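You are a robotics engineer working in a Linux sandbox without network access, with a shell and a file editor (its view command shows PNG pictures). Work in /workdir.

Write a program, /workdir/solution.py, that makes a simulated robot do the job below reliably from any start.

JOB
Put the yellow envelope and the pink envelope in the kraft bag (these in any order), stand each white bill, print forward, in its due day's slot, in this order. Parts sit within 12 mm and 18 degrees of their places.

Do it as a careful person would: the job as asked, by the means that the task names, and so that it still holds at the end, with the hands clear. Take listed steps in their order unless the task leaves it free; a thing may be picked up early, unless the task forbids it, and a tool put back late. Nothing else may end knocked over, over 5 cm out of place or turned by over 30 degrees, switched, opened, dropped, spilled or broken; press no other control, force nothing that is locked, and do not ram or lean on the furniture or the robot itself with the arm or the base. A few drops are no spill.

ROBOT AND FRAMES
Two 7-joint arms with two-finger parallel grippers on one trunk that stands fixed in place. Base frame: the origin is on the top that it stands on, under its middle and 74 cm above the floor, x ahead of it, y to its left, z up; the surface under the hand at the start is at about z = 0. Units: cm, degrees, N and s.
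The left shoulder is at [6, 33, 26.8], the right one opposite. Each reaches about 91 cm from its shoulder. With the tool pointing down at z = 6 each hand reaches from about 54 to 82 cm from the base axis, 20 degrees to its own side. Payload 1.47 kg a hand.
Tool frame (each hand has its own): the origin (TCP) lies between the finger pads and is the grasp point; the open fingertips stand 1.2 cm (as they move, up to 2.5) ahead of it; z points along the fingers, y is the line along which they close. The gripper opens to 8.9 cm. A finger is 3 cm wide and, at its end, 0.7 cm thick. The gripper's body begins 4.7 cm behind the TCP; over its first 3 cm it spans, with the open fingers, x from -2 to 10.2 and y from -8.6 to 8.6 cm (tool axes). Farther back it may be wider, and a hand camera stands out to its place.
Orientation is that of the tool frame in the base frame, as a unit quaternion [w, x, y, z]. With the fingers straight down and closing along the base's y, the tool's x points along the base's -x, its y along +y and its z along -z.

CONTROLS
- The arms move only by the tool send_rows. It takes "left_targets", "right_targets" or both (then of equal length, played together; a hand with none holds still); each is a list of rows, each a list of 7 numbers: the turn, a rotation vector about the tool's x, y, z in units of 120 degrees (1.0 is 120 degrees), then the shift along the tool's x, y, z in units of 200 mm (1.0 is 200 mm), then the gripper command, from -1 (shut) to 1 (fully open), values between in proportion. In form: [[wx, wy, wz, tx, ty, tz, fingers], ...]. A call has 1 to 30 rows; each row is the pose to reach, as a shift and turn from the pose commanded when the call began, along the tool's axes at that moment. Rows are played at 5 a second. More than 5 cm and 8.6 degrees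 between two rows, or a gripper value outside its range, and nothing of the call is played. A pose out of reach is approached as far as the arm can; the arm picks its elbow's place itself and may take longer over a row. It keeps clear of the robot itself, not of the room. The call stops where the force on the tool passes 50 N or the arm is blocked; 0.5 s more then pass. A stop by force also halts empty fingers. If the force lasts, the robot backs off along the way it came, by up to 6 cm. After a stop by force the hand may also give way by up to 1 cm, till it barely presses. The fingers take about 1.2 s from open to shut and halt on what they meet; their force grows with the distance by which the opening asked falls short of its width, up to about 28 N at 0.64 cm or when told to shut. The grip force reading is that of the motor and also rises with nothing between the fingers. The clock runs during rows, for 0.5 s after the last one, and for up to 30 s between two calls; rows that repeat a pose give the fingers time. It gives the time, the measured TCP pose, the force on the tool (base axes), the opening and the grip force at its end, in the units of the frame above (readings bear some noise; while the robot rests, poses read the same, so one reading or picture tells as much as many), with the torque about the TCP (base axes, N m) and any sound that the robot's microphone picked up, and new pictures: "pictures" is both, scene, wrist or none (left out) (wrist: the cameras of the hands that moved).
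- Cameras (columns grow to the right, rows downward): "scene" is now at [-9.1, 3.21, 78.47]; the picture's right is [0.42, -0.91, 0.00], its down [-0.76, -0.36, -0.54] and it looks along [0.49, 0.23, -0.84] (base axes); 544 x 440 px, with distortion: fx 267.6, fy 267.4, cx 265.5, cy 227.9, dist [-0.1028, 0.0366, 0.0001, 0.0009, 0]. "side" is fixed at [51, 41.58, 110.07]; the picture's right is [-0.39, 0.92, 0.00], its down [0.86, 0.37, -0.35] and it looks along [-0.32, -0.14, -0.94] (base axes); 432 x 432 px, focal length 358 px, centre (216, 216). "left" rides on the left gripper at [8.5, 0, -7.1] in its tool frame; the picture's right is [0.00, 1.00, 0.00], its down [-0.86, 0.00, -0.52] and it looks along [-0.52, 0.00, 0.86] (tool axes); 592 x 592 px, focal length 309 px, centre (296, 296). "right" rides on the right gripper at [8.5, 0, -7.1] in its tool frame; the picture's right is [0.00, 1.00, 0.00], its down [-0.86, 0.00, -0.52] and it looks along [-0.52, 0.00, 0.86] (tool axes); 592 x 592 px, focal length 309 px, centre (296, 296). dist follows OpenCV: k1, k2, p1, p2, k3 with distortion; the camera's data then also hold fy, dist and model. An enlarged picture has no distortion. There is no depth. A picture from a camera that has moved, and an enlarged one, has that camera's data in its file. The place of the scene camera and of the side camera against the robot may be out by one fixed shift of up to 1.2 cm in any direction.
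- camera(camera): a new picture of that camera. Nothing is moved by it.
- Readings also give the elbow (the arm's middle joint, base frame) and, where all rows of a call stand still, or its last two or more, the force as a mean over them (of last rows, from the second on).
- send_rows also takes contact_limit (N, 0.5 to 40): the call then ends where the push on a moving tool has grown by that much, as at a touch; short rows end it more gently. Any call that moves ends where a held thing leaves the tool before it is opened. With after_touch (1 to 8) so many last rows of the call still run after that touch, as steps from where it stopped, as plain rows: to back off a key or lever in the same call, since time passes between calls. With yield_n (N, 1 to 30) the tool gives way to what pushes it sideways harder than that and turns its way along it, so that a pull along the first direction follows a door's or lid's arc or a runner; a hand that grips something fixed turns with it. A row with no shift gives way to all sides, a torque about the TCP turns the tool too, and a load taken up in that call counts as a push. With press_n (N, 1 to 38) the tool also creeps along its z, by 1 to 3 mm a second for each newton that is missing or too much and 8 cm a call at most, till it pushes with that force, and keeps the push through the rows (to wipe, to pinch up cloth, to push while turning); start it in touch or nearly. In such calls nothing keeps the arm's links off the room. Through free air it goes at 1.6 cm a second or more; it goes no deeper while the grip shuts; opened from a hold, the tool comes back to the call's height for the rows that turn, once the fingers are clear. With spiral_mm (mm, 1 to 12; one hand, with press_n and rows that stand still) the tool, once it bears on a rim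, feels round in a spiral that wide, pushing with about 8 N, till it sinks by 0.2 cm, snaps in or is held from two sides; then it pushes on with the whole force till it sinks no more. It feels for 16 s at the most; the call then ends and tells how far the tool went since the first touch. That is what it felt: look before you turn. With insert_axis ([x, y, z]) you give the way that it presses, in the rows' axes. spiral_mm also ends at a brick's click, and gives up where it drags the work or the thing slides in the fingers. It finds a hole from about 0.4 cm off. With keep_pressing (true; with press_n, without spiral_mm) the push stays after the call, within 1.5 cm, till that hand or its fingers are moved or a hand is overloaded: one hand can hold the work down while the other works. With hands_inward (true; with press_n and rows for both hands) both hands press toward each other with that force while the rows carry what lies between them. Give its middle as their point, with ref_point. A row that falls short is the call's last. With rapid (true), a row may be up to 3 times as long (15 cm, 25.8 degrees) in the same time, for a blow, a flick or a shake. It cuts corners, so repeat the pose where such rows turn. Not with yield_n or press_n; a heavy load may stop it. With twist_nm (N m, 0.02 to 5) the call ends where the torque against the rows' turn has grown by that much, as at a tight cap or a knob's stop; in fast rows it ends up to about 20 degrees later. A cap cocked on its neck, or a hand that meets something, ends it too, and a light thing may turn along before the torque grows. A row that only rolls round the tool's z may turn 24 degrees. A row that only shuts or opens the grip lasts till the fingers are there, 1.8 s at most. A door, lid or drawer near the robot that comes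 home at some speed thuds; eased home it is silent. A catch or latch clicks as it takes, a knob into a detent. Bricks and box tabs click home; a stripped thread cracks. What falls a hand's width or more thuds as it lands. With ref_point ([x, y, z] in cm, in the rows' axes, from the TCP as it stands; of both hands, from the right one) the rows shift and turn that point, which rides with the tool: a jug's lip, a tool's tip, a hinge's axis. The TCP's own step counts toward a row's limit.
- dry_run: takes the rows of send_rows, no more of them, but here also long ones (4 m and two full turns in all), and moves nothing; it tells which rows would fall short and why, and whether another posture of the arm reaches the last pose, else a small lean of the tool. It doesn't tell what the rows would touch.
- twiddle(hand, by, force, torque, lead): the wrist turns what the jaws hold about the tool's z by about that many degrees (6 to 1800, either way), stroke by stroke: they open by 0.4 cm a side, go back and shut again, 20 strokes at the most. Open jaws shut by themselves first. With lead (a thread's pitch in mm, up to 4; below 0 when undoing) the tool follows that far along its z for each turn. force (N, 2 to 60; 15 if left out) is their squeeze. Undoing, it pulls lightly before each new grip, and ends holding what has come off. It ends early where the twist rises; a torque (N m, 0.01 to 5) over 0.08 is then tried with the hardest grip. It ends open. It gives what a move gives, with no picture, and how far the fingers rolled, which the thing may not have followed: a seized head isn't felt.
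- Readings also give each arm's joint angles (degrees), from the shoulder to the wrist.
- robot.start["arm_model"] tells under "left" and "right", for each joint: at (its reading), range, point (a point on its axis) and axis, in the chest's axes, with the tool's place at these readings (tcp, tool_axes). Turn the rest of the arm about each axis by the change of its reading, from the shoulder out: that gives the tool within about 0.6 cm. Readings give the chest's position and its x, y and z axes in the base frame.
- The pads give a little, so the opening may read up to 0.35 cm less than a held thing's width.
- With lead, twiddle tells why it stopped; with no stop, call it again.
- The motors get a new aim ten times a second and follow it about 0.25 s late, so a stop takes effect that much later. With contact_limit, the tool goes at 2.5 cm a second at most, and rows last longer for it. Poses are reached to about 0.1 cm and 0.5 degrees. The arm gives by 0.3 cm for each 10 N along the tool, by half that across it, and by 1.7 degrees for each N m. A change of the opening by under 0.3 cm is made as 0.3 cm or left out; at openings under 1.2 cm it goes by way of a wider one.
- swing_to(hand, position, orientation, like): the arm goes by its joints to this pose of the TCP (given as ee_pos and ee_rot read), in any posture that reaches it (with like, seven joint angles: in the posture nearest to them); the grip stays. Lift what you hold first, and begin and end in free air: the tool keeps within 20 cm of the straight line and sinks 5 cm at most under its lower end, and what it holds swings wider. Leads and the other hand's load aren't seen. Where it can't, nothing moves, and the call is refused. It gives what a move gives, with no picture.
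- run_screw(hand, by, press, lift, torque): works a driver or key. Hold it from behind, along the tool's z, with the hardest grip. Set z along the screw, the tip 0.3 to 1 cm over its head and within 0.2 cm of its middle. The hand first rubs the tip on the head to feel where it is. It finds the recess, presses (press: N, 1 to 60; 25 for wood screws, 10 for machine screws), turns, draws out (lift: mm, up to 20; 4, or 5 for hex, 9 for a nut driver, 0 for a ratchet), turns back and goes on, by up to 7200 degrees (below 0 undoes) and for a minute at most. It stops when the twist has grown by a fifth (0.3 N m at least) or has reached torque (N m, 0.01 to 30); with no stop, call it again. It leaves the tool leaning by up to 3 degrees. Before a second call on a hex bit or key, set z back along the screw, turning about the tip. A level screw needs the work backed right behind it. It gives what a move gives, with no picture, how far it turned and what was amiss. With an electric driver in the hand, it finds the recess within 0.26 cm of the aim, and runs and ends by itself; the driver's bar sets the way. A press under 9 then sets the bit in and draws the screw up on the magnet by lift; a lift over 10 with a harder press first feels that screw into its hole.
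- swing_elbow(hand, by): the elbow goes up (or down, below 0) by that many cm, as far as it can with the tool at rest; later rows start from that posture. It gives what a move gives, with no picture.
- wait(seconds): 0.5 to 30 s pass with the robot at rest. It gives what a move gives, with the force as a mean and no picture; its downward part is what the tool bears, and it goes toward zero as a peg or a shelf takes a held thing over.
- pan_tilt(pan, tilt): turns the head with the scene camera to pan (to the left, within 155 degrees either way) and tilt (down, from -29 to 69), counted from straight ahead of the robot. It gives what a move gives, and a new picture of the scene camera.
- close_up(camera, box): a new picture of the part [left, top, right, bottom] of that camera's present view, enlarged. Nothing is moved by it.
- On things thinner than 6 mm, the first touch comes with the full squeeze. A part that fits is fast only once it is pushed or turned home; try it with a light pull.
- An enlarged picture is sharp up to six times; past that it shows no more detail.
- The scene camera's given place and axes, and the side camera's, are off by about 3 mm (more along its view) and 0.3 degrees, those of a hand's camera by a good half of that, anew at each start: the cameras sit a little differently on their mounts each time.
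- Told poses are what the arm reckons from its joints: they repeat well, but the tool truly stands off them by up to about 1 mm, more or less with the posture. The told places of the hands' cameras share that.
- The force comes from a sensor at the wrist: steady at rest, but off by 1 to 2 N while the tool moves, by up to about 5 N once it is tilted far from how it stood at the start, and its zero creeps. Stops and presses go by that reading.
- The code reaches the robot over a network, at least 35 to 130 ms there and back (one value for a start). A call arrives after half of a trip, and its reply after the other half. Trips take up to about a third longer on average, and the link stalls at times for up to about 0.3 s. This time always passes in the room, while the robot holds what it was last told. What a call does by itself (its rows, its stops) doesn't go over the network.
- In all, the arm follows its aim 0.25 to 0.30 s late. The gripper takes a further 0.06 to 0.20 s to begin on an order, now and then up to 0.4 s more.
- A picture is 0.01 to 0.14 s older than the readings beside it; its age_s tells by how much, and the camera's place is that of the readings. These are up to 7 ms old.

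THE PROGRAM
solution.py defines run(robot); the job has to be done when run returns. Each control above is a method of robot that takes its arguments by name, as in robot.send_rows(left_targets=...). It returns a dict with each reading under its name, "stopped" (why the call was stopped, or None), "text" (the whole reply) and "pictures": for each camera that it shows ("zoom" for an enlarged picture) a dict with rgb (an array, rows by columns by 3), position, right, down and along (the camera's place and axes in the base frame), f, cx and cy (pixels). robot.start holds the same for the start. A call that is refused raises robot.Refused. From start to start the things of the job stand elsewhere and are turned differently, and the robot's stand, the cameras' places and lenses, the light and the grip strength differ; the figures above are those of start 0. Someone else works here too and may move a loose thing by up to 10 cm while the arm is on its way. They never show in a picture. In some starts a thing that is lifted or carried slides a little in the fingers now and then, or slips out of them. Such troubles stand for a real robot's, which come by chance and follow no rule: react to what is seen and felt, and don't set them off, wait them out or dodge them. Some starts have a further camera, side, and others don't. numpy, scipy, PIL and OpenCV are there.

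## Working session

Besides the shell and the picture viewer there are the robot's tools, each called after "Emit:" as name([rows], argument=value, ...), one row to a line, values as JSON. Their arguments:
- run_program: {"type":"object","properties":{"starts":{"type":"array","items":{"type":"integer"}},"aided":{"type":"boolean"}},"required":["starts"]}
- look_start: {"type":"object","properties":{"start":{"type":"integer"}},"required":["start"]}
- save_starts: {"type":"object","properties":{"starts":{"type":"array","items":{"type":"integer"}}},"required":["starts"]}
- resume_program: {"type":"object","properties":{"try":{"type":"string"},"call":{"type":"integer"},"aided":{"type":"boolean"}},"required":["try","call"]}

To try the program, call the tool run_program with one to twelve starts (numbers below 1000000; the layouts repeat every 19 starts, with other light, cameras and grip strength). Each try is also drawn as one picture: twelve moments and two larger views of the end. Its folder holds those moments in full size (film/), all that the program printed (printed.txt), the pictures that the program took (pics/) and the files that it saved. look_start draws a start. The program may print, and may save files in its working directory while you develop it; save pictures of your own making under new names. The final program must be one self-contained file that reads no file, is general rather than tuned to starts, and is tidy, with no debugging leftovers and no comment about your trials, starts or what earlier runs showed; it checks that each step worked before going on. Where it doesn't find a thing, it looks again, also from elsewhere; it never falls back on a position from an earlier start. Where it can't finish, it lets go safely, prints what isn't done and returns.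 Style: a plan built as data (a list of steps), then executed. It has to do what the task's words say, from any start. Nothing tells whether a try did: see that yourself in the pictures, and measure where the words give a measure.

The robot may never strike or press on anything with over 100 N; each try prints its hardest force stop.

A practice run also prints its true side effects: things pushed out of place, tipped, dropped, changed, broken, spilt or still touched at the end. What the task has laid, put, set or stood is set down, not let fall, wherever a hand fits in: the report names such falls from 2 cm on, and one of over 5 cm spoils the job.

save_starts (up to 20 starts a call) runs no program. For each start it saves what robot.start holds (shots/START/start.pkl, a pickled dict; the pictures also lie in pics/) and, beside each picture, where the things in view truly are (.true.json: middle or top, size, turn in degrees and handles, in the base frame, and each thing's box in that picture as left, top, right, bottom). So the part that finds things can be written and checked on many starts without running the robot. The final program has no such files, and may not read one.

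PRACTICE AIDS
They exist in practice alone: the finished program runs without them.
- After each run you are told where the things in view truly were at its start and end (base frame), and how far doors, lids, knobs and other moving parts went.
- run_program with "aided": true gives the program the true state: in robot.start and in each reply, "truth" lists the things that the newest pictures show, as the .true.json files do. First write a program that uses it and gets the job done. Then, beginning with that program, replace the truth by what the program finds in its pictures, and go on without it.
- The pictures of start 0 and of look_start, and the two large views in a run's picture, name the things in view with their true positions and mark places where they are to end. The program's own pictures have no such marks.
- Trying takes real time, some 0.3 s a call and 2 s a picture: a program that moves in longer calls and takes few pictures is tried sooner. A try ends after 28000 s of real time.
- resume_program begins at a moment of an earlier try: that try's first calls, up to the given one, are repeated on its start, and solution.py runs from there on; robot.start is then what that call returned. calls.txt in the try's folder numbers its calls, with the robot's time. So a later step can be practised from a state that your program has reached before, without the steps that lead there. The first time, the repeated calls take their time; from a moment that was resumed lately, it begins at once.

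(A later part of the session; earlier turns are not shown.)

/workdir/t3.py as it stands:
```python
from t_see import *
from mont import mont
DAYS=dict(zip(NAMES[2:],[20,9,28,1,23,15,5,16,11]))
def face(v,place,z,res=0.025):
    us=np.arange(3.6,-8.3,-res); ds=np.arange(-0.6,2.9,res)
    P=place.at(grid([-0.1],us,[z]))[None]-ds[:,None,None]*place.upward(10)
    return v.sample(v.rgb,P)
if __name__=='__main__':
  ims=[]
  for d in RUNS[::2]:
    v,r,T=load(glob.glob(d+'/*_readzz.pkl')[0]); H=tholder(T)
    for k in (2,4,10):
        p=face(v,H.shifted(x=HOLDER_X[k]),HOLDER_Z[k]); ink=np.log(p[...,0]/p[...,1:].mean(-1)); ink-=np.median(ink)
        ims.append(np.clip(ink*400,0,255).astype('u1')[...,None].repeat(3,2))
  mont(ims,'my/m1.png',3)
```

```bash
cd /workdir && ls -la . src runs | head -100 && cat src/a_head.py
```

```text
.:
total 112
drwxr-xr-x  8 agent agent  4096 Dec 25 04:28 .
drwxr-xr-x 22 root  root   4096 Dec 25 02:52 ..
-rw-r--r--  1 agent agent  2855 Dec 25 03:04 base.py
-rw-r--r--  1 agent agent   865 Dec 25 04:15 dev.py
-rw-r--r--  1 agent agent  1560 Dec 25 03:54 exp.py
-rw-r--r--  1 agent agent  1197 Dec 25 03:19 kin.py
-rw-r--r--  1 agent agent   766 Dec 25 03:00 mont.py
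drwxr-xr-x  2 agent agent  4096 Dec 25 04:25 my
drwxr-xr-x  2 agent agent  4096 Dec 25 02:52 pics
-rw-r--r--  1 agent agent  7650 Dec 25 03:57 proto.py
drwxr-xr-x 28 agent agent  4096 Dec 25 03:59 runs
drwxr-xr-x 41 agent agent  4096 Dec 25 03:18 shots
-rw-r--r--  1 agent agent 11702 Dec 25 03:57 solution.py
drwxr-xr-x  2 agent agent  4096 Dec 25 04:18 src
drwxr-xr-x  3 agent agent  4096 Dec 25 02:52 start0
-rw-r--r--  1 agent agent   684 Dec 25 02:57 summ.py
-rw-r--r--  1 agent agent  1225 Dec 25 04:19 t1.py
-rw-r--r--  1 agent agent   842 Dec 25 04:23 t2.py
-rw-r--r--  1 agent agent   651 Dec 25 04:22 t3.py
-rw-r--r--  1 agent agent   841 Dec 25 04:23 t4.py
-rw-r--r--  1 agent agent   506 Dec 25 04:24 t4b.py
-rw-r--r--  1 agent agent  1048 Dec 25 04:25 t5.py
-rw-r--r--  1 agent agent   815 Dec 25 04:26 t6.py
-rw-r--r--  1 agent agent  1636 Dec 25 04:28 t7.py
-rw-r--r--  1 agent agent   910 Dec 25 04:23 t_see.py

runs:
total 112
drwxr-xr-x 28 agent agent 4096 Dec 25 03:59 .
drwxr-xr-x  8 agent agent 4096 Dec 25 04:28 ..
drwxr-xr-x  4 agent agent 4096 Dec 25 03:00 002_start3
drwxr-xr-x  4 agent agent 4096 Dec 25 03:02 003_start3
drwxr-xr-x  4 agent agent 4096 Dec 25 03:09 004_start3
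drwxr-xr-x  4 agent agent 4096 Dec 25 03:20 006_start11
drwxr-xr-x  4 agent agent 4096 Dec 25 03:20 006_start5
drwxr-xr-x  4 agent agent 4096 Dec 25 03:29 007_start11
drwxr-xr-x  4 agent agent 4096 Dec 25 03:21 007_start5
drwxr-xr-x  4 agent agent 4096 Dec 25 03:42 008_start0
drwxr-xr-x  4 agent agent 4096 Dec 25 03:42 008_start16
drwxr-xr-x  4 agent agent 4096 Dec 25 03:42 008_start5
drwxr-xr-x  4 agent agent 4096 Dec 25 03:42 008_start6
drwxr-xr-x  4 agent agent 4096 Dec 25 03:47 009_start0
drwxr-xr-x  4 agent agent 4096 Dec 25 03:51 010_start0
drwxr-xr-x  4 agent agent 4096 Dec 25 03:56 011_start0
drwxr-xr-x  4 agent agent 4096 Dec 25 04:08 012_start20
drwxr-xr-x  4 agent agent 4096 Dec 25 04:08 012_start21
drwxr-xr-x  4 agent agent 4096 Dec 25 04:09 012_start22
drwxr-xr-x  4 agent agent 4096 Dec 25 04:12 012_start23
drwxr-xr-x  4 agent agent 4096 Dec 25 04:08 012_start26
drwxr-xr-x  4 agent agent 4096 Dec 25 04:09 012_start27
drwxr-xr-x  4 agent agent 4096 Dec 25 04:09 012_start28
drwxr-xr-x  4 agent agent 4096 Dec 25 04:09 012_start29
drwxr-xr-x  4 agent agent 4096 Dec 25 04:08 012_start31
drwxr-xr-x  4 agent agent 4096 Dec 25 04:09 012_start32
drwxr-xr-x  4 agent agent 4096 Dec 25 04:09 012_start33
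drwxr-xr-x  4 agent agent 4096 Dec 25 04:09 012_start34

src:
total 32
drwxr-xr-x 2 agent agent  4096 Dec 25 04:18 .
drwxr-xr-x 8 agent agent  4096 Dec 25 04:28 ..
-rw-r--r-- 1 agent agent  4890 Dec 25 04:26 a_head.py
-rw-r--r-- 1 agent agent 13004 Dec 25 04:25 b_see.py
"""Sort the mail: the yellow and the pink envelope into the kraft bag, then each bill into its due day's slot.

Lengths are in cm and angles in degrees, in the robot's base frame. The letter holder, the organizer
and the bag each have a Place, whose x points away from the robot, across the envelopes, and whose y
points to the left, along them.
"""
from dataclasses import dataclass
from functools import cached_property

import cv2
import numpy as np
from scipy.ndimage import gaussian_filter1d
from scipy.spatial.transform import Rotation

UP = np.array([0.0, 0.0, 1.0])

# An envelope, standing on its long edge.
LENGTH, HEIGHT = 24.1, 10.5

# The letter holder: the top edges of the envelopes in its compartments, front to back.
COMPARTMENTS = 11
HOLDER_X = 2.2 * (np.arange(COMPARTMENTS) - 5)
HOLDER_Z = 11.58 + 0.4 * np.arange(COMPARTMENTS)
HOLDER_LEAN = 10.0

# The organizer: its slots, front to back, and the white label strips on its two sloping rails.
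LAST_DAY_OF_SLOT = (3, 6, 9, 12, 15, 18, 21, 25, 31)
SLOT_X = -9.65 + 2.4 * np.arange(len(LAST_DAY_OF_SLOT))
SLOT_FLOOR = 1.2 + 0.5 * np.arange(len(LAST_DAY_OF_SLOT))
STRIP_X, STRIP_Y = (-11.63, 11.63), (12.46, 15.62)
STRIP_Z, STRIP_SLOPE = 7.7, 0.5 / 2.4

# The bag: half its width and length, and the height of its rim.
BAG_X, BAG_Y, BAG_RIM = 7.5, 14.0, 16.0

# The bold type in which the due days are printed.
DIGIT_HEIGHT = 1.0
DIGIT_ART = """
...#####... ....####... ...#####... ...#####... .....####.. ..########. ....####... .#########. ...#####... ...#####...
..#######.. ...#####... ..#######.. ..#######.. .....####.. ..########. ..#######.. .#########. ..#######.. ..#######..
.###...###. .#######... .###...###. .###...###. ....#####.. ..##....... ..##...###. .......###. .###...###. .###...###.
.###...###. .##..###... .###...###. .##....###. ...###.##.. .###....... .###....... ......###.. .###...###. .###...###.
.###...###. .....###... .......###. .......###. ...##..##.. .###....... .###....... ......##... .###...###. .###...###.
.###...###. .....###... .......###. ......###.. ..##...##.. .#######... .#######... .....###... ..##...##.. .###...###.
.###...###. .....###... ......###.. ....####... .###...##.. .########.. .########.. .....##.... ...#####... .###...###.
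.###...###. .....###... .....###... ....#####.. .##....##.. .###...###. .###...###. ....###.... ..#######.. ..########.
.###...###. .....###... ....###.... .......###. ##.....##.. .......###. .###...###. ....###.... .###...###. ...#######.
.###...###. .....###... ...###..... .......###. ########### .......###. .###...###. ....###.... .###...###. .......###.
.###...###. .....###... ..###...... .##....###. ########### .##....###. .###...###. ...###..... .###...###. .......###.
.###...###. .....###... .###....... .###...###. ......###.. .###...###. .###...###. ...###..... .###...###. .###...##..
..#######.. .########## .#########. ..########. ......###.. ..#######.. ..#######.. ...###..... ..#######.. ..#######..
...#####... .########## .#########. ...#####... ......###.. ...#####... ...#####... ...###..... ...#####... ...####....
"""
DIGITS = [np.float32([[mark == "#" for mark in row] for row in DIGIT_ART.split()[digit::10]]) for digit in range(10)]
INK_STEP = 0.025


# ---------------------------------------------------------------- geometry

def turn(axis, degrees):
    return Rotation.from_euler(axis, degrees, degrees=True).as_matrix()


def grid(xs, ys, zs):
    """All combinations of the coordinates, as rows."""
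    return np.stack(np.meshgrid(xs, ys, zs, indexing="ij"), -1).reshape(-1, 3).astype(float)


def around(reach, step):
    """Even steps from -reach to reach, with zero among them."""
    count = round(reach / step)
    return step * np.arange(-count, count + 1)


@dataclass(frozen=True)
class Place:
    """Where a thing stands on the table."""
    x: float
    y: float
    yaw: float = 0.0

    def at(self, points):
        """Points of the thing, in the base frame."""
        return np.asarray(points, float) @ turn("z", self.yaw).T + [self.x, self.y, 0]

    def local(self, points):
        return (np.asarray(points, float) - [self.x, self.y, 0]) @ turn("z", self.yaw)

    def shifted(self, x=0.0, y=0.0, yaw=0.0):
        return Place(*self.at([x, y, 0])[:2], self.yaw + yaw)

    def gap(self, other):
        """How far the ends of an envelope travel from this place to the other."""
        return np.hypot(self.x - other.x, self.y - other.y) + np.radians(abs(self.yaw - other.yaw)) * LENGTH / 2

    def upward(self, lean):
        """The way up an envelope that stands here and leans back."""
        return turn("z", self.yaw) @ turn("y", lean) @ UP

    def tool(self, lean=0.0):
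        """The tool's axes, pointing down along such an envelope, with the camera on the left."""
        return turn("z", self.yaw) @ turn("y", lean) @ np.array([[0, 1, 0], [1, 0, 0], [0, 0, -1.0]])
```

```bash
cd /workdir && cat src/b_see.py
```

```text
# ---------------------------------------------------------------- seeing

def ramp(values, low, high):
    return np.clip((values - low) / (high - low), 0, 1)


class View:
    """A picture with its camera, and maps of what its pixels look like."""

    def __init__(self, picture):
        self.picture = picture
        self.position = np.array(picture["position"], float)
        self.axes = np.array([picture["right"], picture["down"], picture["along"]], float)
        self.rgb = picture["rgb"].astype(np.float32) + 8

    def pixels(self, points):
        return self.project((np.asarray(points) - self.position) @ self.axes.T)

    def project(self, seen):
        """Columns and rows of points that are given in the camera's axes."""
        camera = self.picture
        depth = np.maximum(seen[..., 2], 1)
        x, y = seen[..., 0] / depth, seen[..., 1] / depth
        if camera.get("dist") is not None:
            k1, k2, p1, p2, k3 = map(float, camera["dist"])
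            r2 = x * x + y * y
            gain = 1 + r2 * (k1 + r2 * (k2 + r2 * k3))
            x, y = (x * gain + 2 * p1 * x * y + p2 * (r2 + 2 * x * x),
                    y * gain + 2 * p2 * x * y + p1 * (r2 + 2 * y * y))
        return x * camera["f"] + camera["cx"] - 0.5, y * camera.get("fy", camera["f"]) + camera["cy"] - 0.5

    @staticmethod
    def lookup(image, columns, rows):
        block = (columns.size // 1024 + 1, 1024)
        maps = [np.resize(values.astype(np.float32), block) for values in (columns, rows)]
        found = cv2.remap(image, *maps, cv2.INTER_LINEAR, borderMode=cv2.BORDER_REPLICATE)
        return found.reshape(-1, *image.shape[2:])[:columns.size].reshape(columns.shape + image.shape[2:])

    def sample(self, image, points):
        """The values of a map at points of the base frame."""
        return self.lookup(image, *self.pixels(points))

    def box(self, points):
        """The part of the picture that holds the points."""
        columns, rows = self.pixels(points)
        height, width = self.rgb.shape[:2]
        corners = [columns.min(), rows.min(), columns.max(), rows.max()]
        return [int(value) for value in np.clip(corners, 0, [width, height, width, height])]

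    @cached_property
    def light(self):
        return np.log(self.rgb[..., :2].mean(-1))

    @cached_property
    def pale(self):
        return np.log(self.rgb.min(-1))

    @cached_property
    def brown(self):
        red, green, blue = cv2.split(cv2.GaussianBlur(self.rgb, (0, 0), 0.7))
        return ramp(np.log(red / blue), 0.35, 0.65) * ramp(np.log(red / green), 0.0, 0.12)

    @cached_property
    def tint(self):
        """Near 0.4 on pink paper, -0.7 on yellow paper and 0 on white, grey and brown."""
        return np.log(cv2.GaussianBlur(self.rgb, (0, 0), 0.7)) @ np.float32([1, -2, 1])

    def paper(self, colour):
        """A map that is high on paper of this colour."""
        return {"white": self.light, "pink": self.tint, "yellow": -self.tint / 2}[colour]

    @cached_property
    def ridge(self):
        """Thin bright lines, such as the top edges of envelopes."""
        lines = cv2.morphologyEx(cv2.GaussianBlur(self.light, (0, 0), 0.6), cv2.MORPH_TOPHAT, np.ones((7, 7)))
        return ramp(lines, 0.03, 0.5)


def search(view, score, start, reach, step):
    """The place near start that scores best, and its score.

    reach and step are given along the thing's x and y and in yaw. score(read) rates many places at once;
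    read(image, points) gives it, for each of them, the values of a map at the thing's points.
    """
    shifts = start.at(grid(around(reach[0], step[0]), around(reach[1], step[1]), [0]))
    origins = ((shifts - view.position) @ view.axes.T).astype(np.float32)[:, None]
    best = (start, -np.inf)
    for yaw in start.yaw + around(reach[2], step[2]):
        def read(image, points, axes=view.axes @ turn("z", yaw)):
            return view.lookup(image, *view.project(origins + (points @ axes.T).astype(np.float32)))
        scores = score(read)
        if scores.max() > best[1]:
            best = (Place(*shifts[scores.argmax(), :2], yaw), float(scores.max()))
    return best


def narrow(view, score, start, reach, rounds=3):
    """Search ever more finely."""
    reach = np.array(reach, float)
    for _ in range(rounds):
        start, value = search(view, score, start, reach, reach / 5)
        reach /= 3
    return start, value


def outline(xs, ys, inset, count=12):
    """Points that lie by inset within each side of a rectangle: its ends in x, then its ends in y."""
    along_x, along_y = np.linspace(xs[0] + 0.6, xs[1] - 0.6, count), np.linspace(ys[0] + 0.6, ys[1] - 0.6, count)
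    return [grid([xs[0] + inset], along_y, [0]), grid([xs[1] - inset], along_y, [0]),
            grid(along_x, [ys[0] + inset], [0]), grid(along_x, [ys[1] - inset], [0])]


def contrasts(read, image, xs, ys, lift, insets, most):
    """For each side of a rectangle, how far the map is higher just within it than just without."""
    total = 0
    for inset in insets:
        sides = zip(outline(xs, ys, inset), outline(xs, ys, -inset))
        total = total + np.array([np.clip(read(image, lift(inner)) - read(image, lift(outer)), -most, most).mean(1)
                                  for inner, outer in sides])
    return total / len(insets) / most


def on_rails(points):
    return points + np.outer(STRIP_Z + STRIP_SLOPE * points[:, 0], UP)


def on_rim(points):
    return points + BAG_RIM * UP


def spot_organizer(view, start, reach):
    """Roughly where two white strips flank a brown rack, or None."""
    along = np.linspace(-9.5, 9.5, 6)
    strips = [on_rails(grid(along, [side * 13.9], [0])) for side in (-1, 1)]
    racks = [on_rails(grid(along, [side * 10.5], [0])) for side in (-1, 1)]
    beyond = on_rails(grid([-13.5, 13.5], [-13.9, 13.9], [0]))
    middle = on_rails(grid(along, [-5, 0, 5], [0]))
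    pale = cv2.GaussianBlur(view.pale, (0, 0), 1.0)

    def score(read):
        value = read(view.brown, middle).mean(1)
        for strip, rack in zip(strips, racks):
            value = value * ramp(read(pale, strip) - read(pale, rack), 0, 1.2).mean(1)
        white = sum(read(pale, strip).mean(1) for strip in strips) / 2
        return value * (1 + ramp(white[:, None] - read(pale, beyond), 0, 0.5).mean(1)) / 2

    place, value = search(view, score, start, reach, (1, 1, 6))
    return place, value


def fit_organizer(view, start, reach=(1.5, 1.5, 5), sides=(-1, 1)):
    """The organizer's exact place by the outlines of its label strips, or None."""
    def edges(read, insets):
        return np.concatenate([contrasts(read, view.pale, STRIP_X, sorted(np.multiply(side, STRIP_Y)),
                                         on_rails, insets, 0.7) for side in sides])

    place, _ = narrow(view, lambda read: edges(read, (0.2, 0.5)).mean(0), start, reach, 1)
    place, value = narrow(view, lambda read: edges(read, (0.08, 0.2)).mean(0), place, (0.4, 0.4, 1.5))
    return place, value


def spot_bag(view, start, reach):
    """Roughly where a brown opening of the bag's size is, or None."""
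    inside = np.concatenate([grid(np.linspace(-6, 6, 4), np.linspace(-12.5, 12.5, 6), [BAG_RIM]),
                             grid([-6.5, 6.5], np.linspace(-12.5, 12.5, 6), [5])])
    plain = ramp(cv2.blur(view.ridge, (9, 9)), 0.25, 0.1) * view.brown

    def score(read):
        sides = contrasts(read, view.brown, (-BAG_X, BAG_X), (-BAG_Y, BAG_Y), on_rim, (1.0,), 1)
        return read(plain, inside).mean(1) ** 2 * (1 + sides.mean(0)) / 2

    return search(view, score, start, reach, (1, 1, 8))


def fit_bag(view, start, reach=(3, 3, 8)):
    """The bag's exact place by its rim, seen from above, or None."""
    def edges(read, insets):
        return contrasts(read, view.brown, (-BAG_X, BAG_X), (-BAG_Y, BAG_Y), on_rim, insets, 1).mean(0)

    place, _ = narrow(view, lambda read: edges(read, (0.4, 1.0)), start, reach, 1)
    return narrow(view, lambda read: edges(read, (0.15, 0.4)), place, (0.7, 0.7, 2.5), 2)


def top_edges(compartments, count):
    along = np.linspace(-LENGTH / 2 + 0.6, LENGTH / 2 - 0.6, count)
    return np.concatenate([grid([HOLDER_X[k]], along, [HOLDER_Z[k]]) for k in compartments])


def spot_holder(view, start, reach, compartments, organizer):
    """The holder's place by the top edges of the envelopes in these compartments, or None."""
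    ridge = view.ridge.copy()
    rack = np.transpose(view.pixels(organizer.at(grid([-12, 12], [-13, 13], [5, 15])))).astype(np.int32)
    cv2.fillConvexPoly(ridge, cv2.convexHull(rack), 0)
    wide = cv2.GaussianBlur(ridge, (0, 0), 1.2)
    few, many = top_edges(compartments, 8), top_edges(compartments, 40)
    place, _ = search(view, lambda read: read(wide, few).mean(1), start, reach, (0.3, 1.5, 2))
    fits = [narrow(view, lambda read: read(ridge, many).mean(1), place.shifted(x=shift), (0.5, 2, 2))
            for shift in (-2.2, 0, 2.2)]
    return max(fits, key=lambda fit: fit[1])


def fit_top_edge(view, start, height, colour, reach=0.9):
    """The place of the middle of an envelope's top edge, seen edge-on from above, or None."""
    stretch = np.linspace(-8, 10.5, 40)

    def standing_out(read):
        middle, front, back = (read(view.light, grid([x], stretch, [height])) for x in (0, -0.25, 0.25))
        return (np.clip(middle - np.maximum(front, back), -0.1, 0.4) + 0.2 * (2 * middle - front - back)).mean(1)

    place, _ = search(view, standing_out, start, (reach, 0, 3), (0.05, 1, 0.3))
    soft = cv2.GaussianBlur(view.light, (0, 0), 1.0)
    place, _ = search(view, lambda read: read(soft, grid([0], stretch, [height])).mean(1),
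                      place, (0.1, 0, 0.4), (0.02, 1, 0.1))

    along = np.arange(-8, LENGTH / 2 + 1.6, 0.025)
    ridge = -np.inf
    for image in (view.light, view.paper(colour)):
        middle, front, back = (gaussian_filter1d(view.sample(image, place.at(grid([x], along, [height]))), 2)
                               for x in (0, -0.3, 0.3))
        ridge = np.maximum(ridge, middle - np.maximum(front, back))
    shown = ramp(ridge, 0.03, 0.13)
    near = along > LENGTH / 2 - 1.6
    end = along[near][np.cumsum(shown[near] - 0.5).argmax()]
    close = np.flatnonzero((along > end - 0.4) & (along < end + 0.1))
    end = along[close[np.gradient(ridge)[close].argmin()]]
    return place.shifted(y=end - LENGTH / 2), float(shown[along < 10].mean()), float(shown[(along > end - 1) & (along < end)].mean() - shown[(along > end) & (along < end + 0.8)].mean())


def mirror_scores(view, position, axes):
    """How well the fingers in a wrist picture mirror each other about each of MIRROR_SHIFTS."""
    across = around(3.5, 0.01)
    patch = view.sample(view.light, position + grid([1.5], across, np.arange(-1.5, 2.6, 0.05)) @ axes.T)
    patch = patch.reshape(len(across), -1)
    dark = np.percentile(patch[(abs(across) > 0.7) & (abs(across) < 1.1)], 50)
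    edges = np.gradient(cv2.GaussianBlur(ramp(patch, dark + 0.3, dark + 0.7), (0, 0), 2), axis=0)
    middle = len(across) // 2
    offsets = np.arange(15, 270)
    return np.array([-np.sum(edges[middle + shift + offsets] * edges[middle + shift - offsets]) for shift in range(-70, 71)])


def red_ink(view, edge, height):
    """The red print on a bill's face below its top edge, laid out flat as it reads."""
    along, below = np.arange(-2.5, -9.2, -INK_STEP), np.arange(-0.4, 2.7, INK_STEP)
    face = edge.at(grid([-0.1], along, [height])) - below[:, None, None] * edge.upward(HOLDER_LEAN)
    red, green, blue = cv2.split(view.sample(view.rgb, face))
    paper = cv2.blur(cv2.dilate(green, np.ones((21, 21))), (21, 21))
    shade = np.median(red / green)
    return ramp(np.minimum((red / shade - green) * 2.5, paper - green) / paper, 0.1, 1)


def read_day(view, edge, height):
    """The number that ends the red line on a bill, and how far it beats every other day."""
    ink = red_ink(view, edge, height)
    tall = round(DIGIT_HEIGHT / INK_STEP)
    top = np.convolve(ink.sum(1), np.ones(tall), "valid").argmax()
    line = np.pad(ink, tall)[top + tall - 8:top + 2 * tall + 8]
    marked = np.flatnonzero(line[8:-8].mean(0) > 0.2 * line[8:-8].mean(0).max())
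    if len(marked) < tall:
        return None, 0.0
    line = cv2.GaussianBlur(line, (0, 0), 1.5)
    scores = {}
    for day in range(1, LAST_DAY_OF_SLOT[-1] + 1):
        glyphs = np.hstack([DIGITS[int(digit)] for digit in str(day)])
        for scale in (0.94, 1.0, 1.07):
            size = scale * tall / glyphs.shape[0]
            shape = np.pad(cv2.resize(glyphs, None, fx=size, fy=size), ((4, 4), (round(0.35 * tall), 6)))
            window = line[:, max(0, marked[-1] - shape.shape[1]):marked[-1] + 22]
            match = cv2.matchTemplate(window, cv2.GaussianBlur(shape, (0, 0), 2.0), cv2.TM_CCOEFF_NORMED).max()
            scores[day] = max(scores.get(day, -1), float(match))
    best, second = sorted(scores, key=scores.get, reverse=True)[:2]
    return best, scores[best], second, scores[best] - scores[second]
```

```bash
cd /workdir && cat base.py && cat proto.py
```

```text
import numpy as np, cv2, pickle, time
from scipy.spatial.transform import Rotation as Rot

def quat_to_R(q): return Rot.from_quat([q[1],q[2],q[3],q[0]]).as_matrix()
def R_to_quat(R):
    x,y,z,w=Rot.from_matrix(R).as_quat(); return [w,x,y,z]
def rot(axis,deg): return Rot.from_rotvec(np.radians(deg)*np.array(axis,float)).as_matrix()
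DOWN=np.diag([-1.,1,-1])
class Bot:
    def __init__(s,robot):
        s.r=robot; s.last=robot.start; s.grip={'left':1.,'right':1.}; s.n=0
    def pose(s,h): return np.array(s.last[h+'_ee_pos']),quat_to_R(s.last[h+'_ee_rot'])
    def keep(s,r):
        if 'left_ee_pos' in r: s.last=r
        return r
    def rows(s,h,path,grip,step=4.5,turn=8):
        p0,R0=s.pose(h); out=[]; pa,Ra=p0,R0
        for p,R in path:
            p=np.array(p,float); rv=Rot.from_matrix(Ra.T@R).as_rotvec()
            n=max(1,int(np.ceil(max(np.linalg.norm(p-pa)/step,np.degrees(np.linalg.norm(rv))/turn))))
            for i in range(1,n+1):
                out.append((pa+(p-pa)*i/n,Ra@Rot.from_rotvec(rv*i/n).as_matrix()))
            pa,Ra=p,R
        return out
    def enc(s,h,poses,grip):
        p0,R0=s.pose(h)
        return [[*(np.degrees(Rot.from_matrix(R0.T@R).as_rotvec())/120),*(R0.T@(p-p0)/20),grip] for p,R in poses]
    def move(s,h,path,grip=None,step=4.5,turn=8,hold=1,**kw):
        if grip is not None: s.grip[h]=grip
        P=s.rows(h,path,grip,step,turn); P+=P[-1:]*hold
        for i in range(0,len(P),18):
            r=s.keep(s.r.send_rows(**{h+'_targets':[[float(v) for v in row] for row in s.enc(h,P[i:i+18],s.grip[h])]},**kw))
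            if r['stopped']: print('STOP',r['stopped']); break
        return r
    def shot(s,cam,name,box=None):
        r=s.r.camera(camera=cam) if box is None else s.r.close_up(camera=cam,box=box)
        p=r['pictures'][cam if box is None else 'zoom']
        pickle.dump((p,{k:v for k,v in s.last.items() if k!='pictures'},r.get('truth')),open(name+'.pkl','wb'))
        return p
def truth(r):
    t=r['truth']
    if isinstance(t,dict): t=t['things']
    return {x['name']:x for x in t}
CAM_P=np.array([8.5,0,-7.1]); CAM_R=np.array([[0,1,0],[-0.8572,0,-0.515],[-0.515,0,0.8572]]).T
def tool_for_cam(pos,along,down):
    a=np.array(along,float); a/=np.linalg.norm(a); d=np.array(down,float); d-=a*(a@d); d/=np.linalg.norm(d)
    C=np.array([np.cross(d,a),d,a]).T; R=C@CAM_R.T; R=Rot.from_matrix(R).as_matrix()
    return np.array(pos)-R@CAM_P,R
def env_frame(t):
    yaw=t['yaw']+90; Rz=rot([0,0,1],yaw)
    F=Rz@rot([0,1,0],t['tilt'])
    return np.array(t['centre']),F   # columns n,u,w
def tool_of(F): return np.array([F[:,1],F[:,0],-F[:,2]]).T
def brief(r,h): return f"t={r['time']} p={r[h+'_ee_pos']} F={r[h+'_wrist_force']} w={r[h+'_gripper_width']} g={r[h+'_grasp_force']} q={r[h+'_joint angles']} e={r[h+'_elbow']} stop={r['stopped']}"
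def gcmd(w): return w/8.9*2-1
def run(robot):
    t00=time.time()
    b=Bot(robot); T=truth(robot.start)
    arms={h:Arm(robot.start['arm_model'][h],np.array(robot.start['chest position'])) for h in('left','right')}
    held={}; prev={}
    k0=b.keep
    def keep(r):
        k0(r)
        if 'truth' in r and 'time' not in r: r={**b.last,'truth':r['truth'],'text':''}
        if 'truth' in r:
            for n,t in truth(r).items():
                c=np.array(t['centre'])
                if n in held:
                    h=held[n]; p,R=b.pose(h); rel=R.T@(c-p); z=t['foot_top_z']
                    cur=np.r_[rel,(z[1]-z[0]-10.5*abs(R[2,2])-0.2*abs(R[2,1]))/2]
                    if ('rel',n) in prev and np.abs(cur-prev['rel',n]).max()>0.35: print('EVENT slip',n,r['time'],np.round(prev['rel',n],1),np.round(cur,1),t['centre'],t['tilt'],t['yaw'],'w',r[h+'_gripper_width'],'at',r[h+'_ee_pos'],r['stopped'])
                    prev['rel',n]=cur
                elif n in T and n!='short upright' and np.abs(c-T[n]['centre']).max()>0.45: print('EVENT move',n,r['time'],T[n]['centre'],'->',t['centre'],T[n].get('yaw'),t.get('yaw'),t.get('tilt'),'hands',r['left_ee_pos'],r['right_ee_pos'])
                T[n]=t
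            for l in r['text'].split('\n'):
                if any(w in l for w in('sound','reach','heard','left the','slid','slip')): print('TEXT',r['time'],l)
        return r
    b.keep=keep
    def shot(cam,tag,box=None):
        r=robot.camera(camera=cam) if box is None else robot.close_up(camera=cam,box=[int(v) for v in box])
        b.keep(r); p=r['pictures'][cam if box is None else 'zoom']; b.n+=1
        pickle.dump((p,{k:v for k,v in b.last.items() if k not in('pictures','truth')},dict(T)),open('%03d_%s.pkl'%(b.n,tag),'wb'))
        return p
    def box_of(p,P,m=10):
        d=np.array(P)-p['position']; u=d@p['right']/(d@p['along'])*p['f']+p['cx']; v=d@p['down']/(d@p['along'])*p['f']+p['cy']
        H,W=p['rgb'].shape[:2]
        return [max(0,u.min()-m),max(0,v.min()-m),min(W,u.max()+m),min(H,v.max()+m)]
    Rr=rot([0,0,1],-90)@DOWN
    def swing(h,p,R,q0):
        q,e=arms[h].ik(np.array(p,float),R,q0)
        b.keep(robot.swing_to(hand=h,position=[float(v) for v in p],orientation=[float(v) for v in R_to_quat(R)],like=[float(v) for v in q]))
    swing('right',[36,-24,42],Rr,[10,-30,0,120,0,90,-80])
    swing('left',[32,30,42],Rr,[-10,-35,5,125,0,90,85])
    b.keep(robot.pan_tilt(pan=8,tilt=56))
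    scene=shot('scene','scene0'); shot('left','left0'); shot('right','right0')
    bagc=np.array(T['kraft bag']['centre']); org=bagc+[-7,32.5,0]; org[2]=0
    b.move('left',[([org[0],org[1]+8,34],Rr)]); shot('left','org0')
    b.move('left',[([org[0]+2,org[1]+34,42],Rr)]); shot('left','hold0')
    def read(tag):
        c,F=env_frame(T['rent bill'] if tag=='read' else T['cable bill']); n=F[:,0]*[1,1,0]; n/=np.linalg.norm(n); u=F[:,1]
        R=np.array([u,n,[0,0,-1]]).T
        p=c-n*(14 if tag=='read' else 10); p[2]=39
        b.move('left',[(p,R)],grip=gcmd(0.75),hold=2); pic=shot('left',tag)
        shot('left',tag+'z',box_of(pic,[c+a*n+s*u+[0,0,z] for a,z in((-12,2),(13,8)) for s in(-14,14)]))
        shot('left',tag+'zz',box_of(pic,[c+a*n+s*u+[0,0,z] for a,z in((-7,2),(13,8)) for s in(-10,3)]))
    read('read')
    def pick(h,n):
        for _ in range(3):
            c,F=env_frame(T[n]); R=tool_of(F); w=F[:,2]; top=c+5.25*w
            b.move(h,[(top+w*(28-top[2]),R)],grip=gcmd(0.75),hold=1); shot(h,'hover_'+n[:4])
            r=b.move(h,[(top+w*3.5,R)],hold=1)
            if np.linalg.norm(c-T[n]['centre'])<0.2: break
            b.move(h,[(top+w*(30-top[2]),R)])
        if n[0] in 'ypd': shot(h,'near_'+n[:4])
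        r=b.move(h,[(top,R)],contact_limit=4); print('PICK',n,np.round(top,2),brief(r,h))
        p,_=b.pose(h)
        r=b.move(h,[(p,R)],grip=-1,hold=0); held[n]=h; prev['rel',n]=np.array([0,0,5.25,0])
        r=b.move(h,[(p+w*6,R),(top+w*(30-top[2]),R)],hold=0)
        return n in held and r[h+'_gripper_width']>0.05
    def offs(h,n):
        p,R=b.pose(h); return R.T@(np.array(T[n]['centre'])-p)
    def inhand(h,n):
        p,R=b.pose(h)
        shot('scene','held_'+n[:4],box_of(scene,[p+R[:,0]*s+R[:,2]*z for s in(-15,15) for z in(-3,13)],4))
    def stand(h,n,k):
        F2=rot([0,1,0],7); R2=tool_of(F2); w2=F2[:,2]
        org=np.array(T['bill organizer']['centre'])
        piv=np.array([org[0]-9.65+2.4*k,org[1],2.4+0.5*k])
        p,R=b.pose(h); goal=piv+w2*(30-piv[2])
        r=b.move(h,[(goal+[0,3,0],R2)]); shot(h,'org_'+n[:4]); inhand(h,n)
        if r[h+'_gripper_width']<0.05: return False
        org=np.array(T['bill organizer']['centre']); piv=np.array([org[0]-9.65+2.4*k,org[1],2.4+0.5*k]); goal=piv+w2*(30-piv[2])
        o=offs(h,n); piv[1]-=o[0]; goal[1]-=o[0]
        r=b.move(h,[(goal,R2),(piv+w2*(14.5+o[2]-5.25),R2)],hold=0)
        r=b.move(h,[(piv+w2*7,R2)],contact_limit=3); print('STAND',n,k,brief(r,h))
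        p,_=b.pose(h); held.pop(n)
        r=b.move(h,[(p,R2)],grip=gcmd(0.75),hold=0)
        r=b.move(h,[(p+w2*1.5,R2),(p+w2*3,R2),(p+w2*(28-p[2]),R2)],hold=0); print('  stood',T[n]['centre'],T[n]['tilt'])
        if k in(1,4,8): shot(h,'stood_'+n[:4])
        return True
    def bag(h,n,side):
        up=np.array([0,0,1.]); out=np.array([1,0,0.]); F2=rot([0,1,0],22); R2=tool_of(F2); w2=F2[:,2]
        for _ in range(3):
            c=np.array(T['kraft bag']['centre'])*[1,1,0]
            r=b.move(h,[([c[0],c[1]+8,40],Rr)]); shot(h,'bag_'+n[:4]); inhand(h,n)
            o=offs(h,n); tcp=c-out*6.4+up*0.4+w2*(5.25+o[2]); tcp[1]-=o[0]
            r=b.move(h,[(tcp+up*18,R2)],hold=0)
            if np.linalg.norm(c[:2]-T['kraft bag']['centre'][:2])<0.2: break
        if r[h+'_gripper_width']<0.05: return False
        r=b.move(h,[(tcp+up*1.0,R2),(tcp,R2)],step=2.5); print('BAGIN',brief(r,h),T['kraft bag']['centre'],T[n])
        held.pop(n)
        A=[26,45,60,72,80]
        def pose(ang):
            top=c-out*np.interp(ang,A,[6.7,7.3,7.8,8.1,8.2])+rot([0,1,0],ang)[:,2]*10.5
            g=np.interp(ang,A,[1.3,3,4,4.5,4.5])
            F=rot([0,1,0],np.interp(ang,A,[22,17,8,3,0])); 
            tip=top-F[:,2]*np.interp(ang,A,[2.2,2.0,1.7,1.2,0.8])-F[:,0]*g/2
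            return tip+F[:,2]*(2.5-0.016*g*g),tool_of(F),g
        P=[(tcp,R2,1.3)]+[pose(a) for a in (29,35,41,47,53,58,63,68,73,78)]
        b.keep(robot.send_rows(right_targets=[[float(v) for v in b.enc(h,[(p,R)],gcmd(g))[0]] for p,R,g in P])); b.grip[h]=gcmd(4.5)
        print('  laid',T[n],T['kraft bag']['centre'])
        b.move(h,[(c+[-0.3,0,7],Rr)],step=2,hold=0)
        r=b.move(h,[(c+[-0.3,0,7],Rr)],grip=gcmd(0.75),hold=0)
        r=b.move(h,[(c+[-0.3,0,22],Rr),([c[0],c[1]+8,40],Rr)]); shot(h,'bagged_'+n[:4]); print('  bagged',T[n],T['kraft bag']['centre'])
        return True
    def fail(n):
        print('LOST',n,T[n]); held.pop(n,None); shot('scene','lost'); shot('left','lostl')
    for n,side in(('yellow envelope',1),('pink envelope',-1)):
        if not(pick('left',n) and stand('left',n,1)): fail(n); continue
        b.move('left',[([32,max(30,org[1]+30),34],Rr)])
        if not(pick('right',n) and bag('right',n,side)): fail(n)
        if org[1]>0 : b.move('right',[([36,min(-24,org[1]-30),36],Rr)])
    for k,n in enumerate(['rent','phone','water','dentist','power','gym','gas','insurance','cable']):
        n+=' bill'
        if k==6: read('read2')
        if not(pick('left',n) and stand('left',n,k)): fail(n)
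    org=np.array(T['bill organizer']['centre'])
    b.move('left',[([org[0]-12,org[1]+3,39],Rr)]); shot('left','final'); shot('left','finalz',[296,20,592,316]); shot('scene','finalscene')
    print('\n'*5+'real',time.time()-t00,' '*1500)
```

```bash
cd /workdir && cat t_see.py && cat t7.py && cat t6.py && cat mont.py
```

```text
import pickle,glob,sys,time,json
exec(open('src/a_head.py').read()+open('src/b_see.py').read())
def load(f):
    p,r,T=pickle.load(open(f,'rb')); return View(p),r,T
def tplace(t): return Place(t['centre'][0],t['centre'][1],t.get('yaw',-90)+90)
def tedge(t):
    pl=tplace(t); return pl.shifted(x=5.25*np.sin(np.radians(t['tilt'])))
def tholder(T):
    P=[tedge(T[n]).shifted(x=-HOLDER_X[k]) for k,n in enumerate(NAMES)]
    return Place(np.mean([p.x for p in P]),np.mean([p.y for p in P]),P[0].yaw)
NAMES=['yellow envelope','pink envelope']+[n+' bill' for n in 'gas water cable rent insurance power phone gym dentist'.split()]
def err(a,t): return np.r_[t.local([a.x,a.y,0])[:2],a.yaw-t.yaw].round(2)
RUNS=sorted(glob.glob('runs/008_*')+glob.glob('runs/012_*'))
def files(tag): return [f for d in RUNS for f in sorted(glob.glob(f'{d}/*_{tag}.pkl'))]
def col(n): return 'white' if 'bill' in n else n.split()[0]
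from t_see import *
import collections
np.set_printoptions(linewidth=220,precision=2,suppress=True)
rng=np.random.default_rng(1)
Q=np.array([r['left_joint angles']+r['right_joint angles']+r['chest position'] for v,r,T in map(load,files('left0'))]); print(Q.mean(0),Q.std(0))
print({tuple(pickle.load(open(f,'rb'))['chest position']) for f in glob.glob('shots/*/start.pkl')})
def sides(v,o,insets=(0.08,0.2)):
    rd=lambda im,P: v.sample(im,o.at(P))[None]
    return contrasts(rd,v.pale,STRIP_X,STRIP_Y,on_rails,insets,0.7)[:,0]
S=[];W=[];E=[]
for d in RUNS:
    to=tplace(load(glob.glob(d+'/*_org0.pkl')[0])[2]['kraft bag']).shifted(-7,32.5)
    for f in sorted(glob.glob(d+'/*_org_*.pkl')):
        v,r,T=load(f); o,s=fit_organizer(v,to.shifted(*rng.uniform(-1,1,3)*[1,1,3]),sides=(1,)); S.append(sides(v,o)); E.append(err(o,to))
        o,s=fit_organizer(v,to.shifted(rng.choice([-1,1])*rng.uniform(2.5,8),rng.uniform(-2,2)),sides=(1,)); W.append(sides(v,o).min())
print('org sides min',np.min(S,0),np.percentile(S,5,axis=0),'wrong',np.sort(W)[-8:], 'err',np.mean(E,0),np.abs(E).max(0))
# holder check in hover pictures
bad=0;n=0;L=[]
for d in RUNS:
    T0=load(glob.glob(d+'/*_org0.pkl')[0])[2]; H=tholder(T0); to=tplace(T0['kraft bag']).shifted(-7,32.5); left=list(range(11))
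    for f in sorted(glob.glob(d+'/*_hover_*.pkl')):
        v,r,T=load(f); k=[i for i,n_ in enumerate(NAMES) if n_[:4]==f[-8:-4]][0]
        if k not in left: continue
        h,s=spot_holder(v,H,(11,6,12),left,to); e=err(h,H); n+=1; L.append(s)
        if abs(e[0])>0.7 or abs(e[1])>1.3: print(f,left,e,round(s,2))
        left.remove(k)
print(n,min(L))
from t3 import *
import collections
rng=np.random.default_rng(1)
for tag,ks in (('readzz',range(2,11)),('readz',range(2,11)),('read2zz',[2,4,6])):
    res=collections.defaultdict(list)
    for d in RUNS:
        v,r,T=load(glob.glob(d+f'/*_{tag}.pkl')[0]); T0=load(glob.glob(d+'/*_read.pkl')[0])[2]; H=tholder(T0).shifted(*rng.uniform(-1,1,3)*[.1,.4,.3])
        for k in ks:
            o=read_day(v,H.shifted(x=HOLDER_X[k]),HOLDER_Z[k]); res[DAYS[NAMES[k]]].append(o)
    for day,L in res.items():
        ok=[o for o in L if o[0]==day]
        print(tag,day,len(ok),'/',len(L),'score %.2f..%.2f margin %.3f..%.3f'%(min(o[1] for o in ok),max(o[1] for o in ok),min(o[3] for o in ok),max(o[3] for o in ok)) if ok else '',set(o[2] for o in ok),[tuple(round(x,2) if x else x for x in o) for o in L if o[0]!=day][:5])
import sys,cv2,numpy as np,pickle
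def load(f):
    if f.endswith('.pkl'): return pickle.load(open(f,'rb'))[0]['rgb'][...,::-1].copy()
    return cv2.imread(f)
def mont(ims,out,cols=3,size=None):
    if size: ims=[cv2.resize(i,(size,int(size*i.shape[0]/i.shape[1])),interpolation=cv2.INTER_AREA) for i in ims]
    H=max(i.shape[0] for i in ims); W=max(i.shape[1] for i in ims)
    rows=-(-len(ims)//cols); M=np.zeros((rows*H,cols*W,3),np.uint8)
    for k,i in enumerate(ims): M[k//cols*H:k//cols*H+i.shape[0],k%cols*W:k%cols*W+i.shape[1]]=i
    cv2.imwrite(out,M)
if __name__=='__main__':
    out,cols,size=sys.argv[1],int(sys.argv[2]),int(sys.argv[3])
    ims=[load(f) for f in sys.argv[4:]]
    print([i.shape for i in ims][:8])
    mont(ims,out,cols,size or None)
```

View /workdir/start0/pics/000_scene.png

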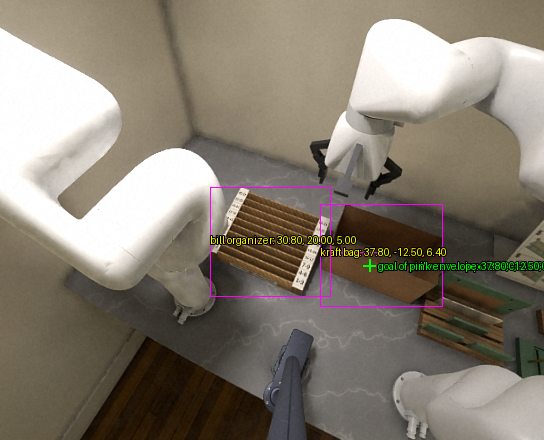

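```bash
cd /workdir && ls runs/012_start20 | tr '\n' ' ' && d=runs/012_start20 && python mont.py my/m1.png 3 500 $d/*_scene0.pkl $d/*_org0.pkl $d/*_hold0.pkl $d/*_read.pkl $d/*_hover_rent.pkl $d/*_org_rent.pkl $d/*_bag_pink.pkl $d/*_bagged_pink.pkl $d/*_final.pkl
```

```text
001_scene0.pkl 002_left0.pkl 003_right0.pkl 004_org0.pkl 005_hold0.pkl 006_read.pkl 007_readz.pkl 008_readzz.pkl 009_hover_yell.pkl 010_near_yell.pkl 011_org_yell.pkl 012_held_yell.pkl 013_stood_yell.pkl 014_hover_yell.pkl 015_near_yell.pkl 016_bag_yell.pkl 017_held_yell.pkl 018_bagged_yell.pkl 019_hover_pink.pkl 020_near_pink.pkl 021_org_pink.pkl 022_held_pink.pkl 023_stood_pink.pkl 024_hover_pink.pkl 025_near_pink.pkl 026_bag_pink.pkl 027_held_pink.pkl 028_bagged_pink.pkl 029_hover_rent.pkl 030_org_rent.pkl 031_held_rent.pkl 032_hover_phon.pkl 033_near_phon.pkl 034_org_phon.pkl 035_held_phon.pkl 036_stood_phon.pkl 037_hover_wate.pkl 038_org_wate.pkl 039_held_wate.pkl 040_hover_dent.pkl 041_near_dent.pkl 042_org_dent.pkl 043_held_dent.pkl 044_hover_powe.pkl 045_near_powe.pkl 046_org_powe.pkl 047_held_powe.pkl 048_stood_powe.pkl 049_hover_gym .pkl 050_org_gym .pkl 051_held_gym .pkl 052_read2.pkl 053_read2z.pkl 054_read2zz.pkl 055_hover_gas .pkl 056_org_gas .pkl 057_held_gas .pkl 058_hover_insu.pkl 059_org_insu.pkl 060_held_insu.pkl 061_hover_cabl.pkl 062_org_cabl.pkl 063_held_cabl.pkl 064_stood_cabl.pkl 065_final.pkl 066_finalz.pkl 067_finalscene.pkl calls.txt film film.png pics printed.txt solution.py [(440, 544, 3), (592, 592, 3), (592, 592, 3), (592, 592, 3), (592, 592, 3), (592, 592, 3), (592, 592, 3), (592, 592, 3)]
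```

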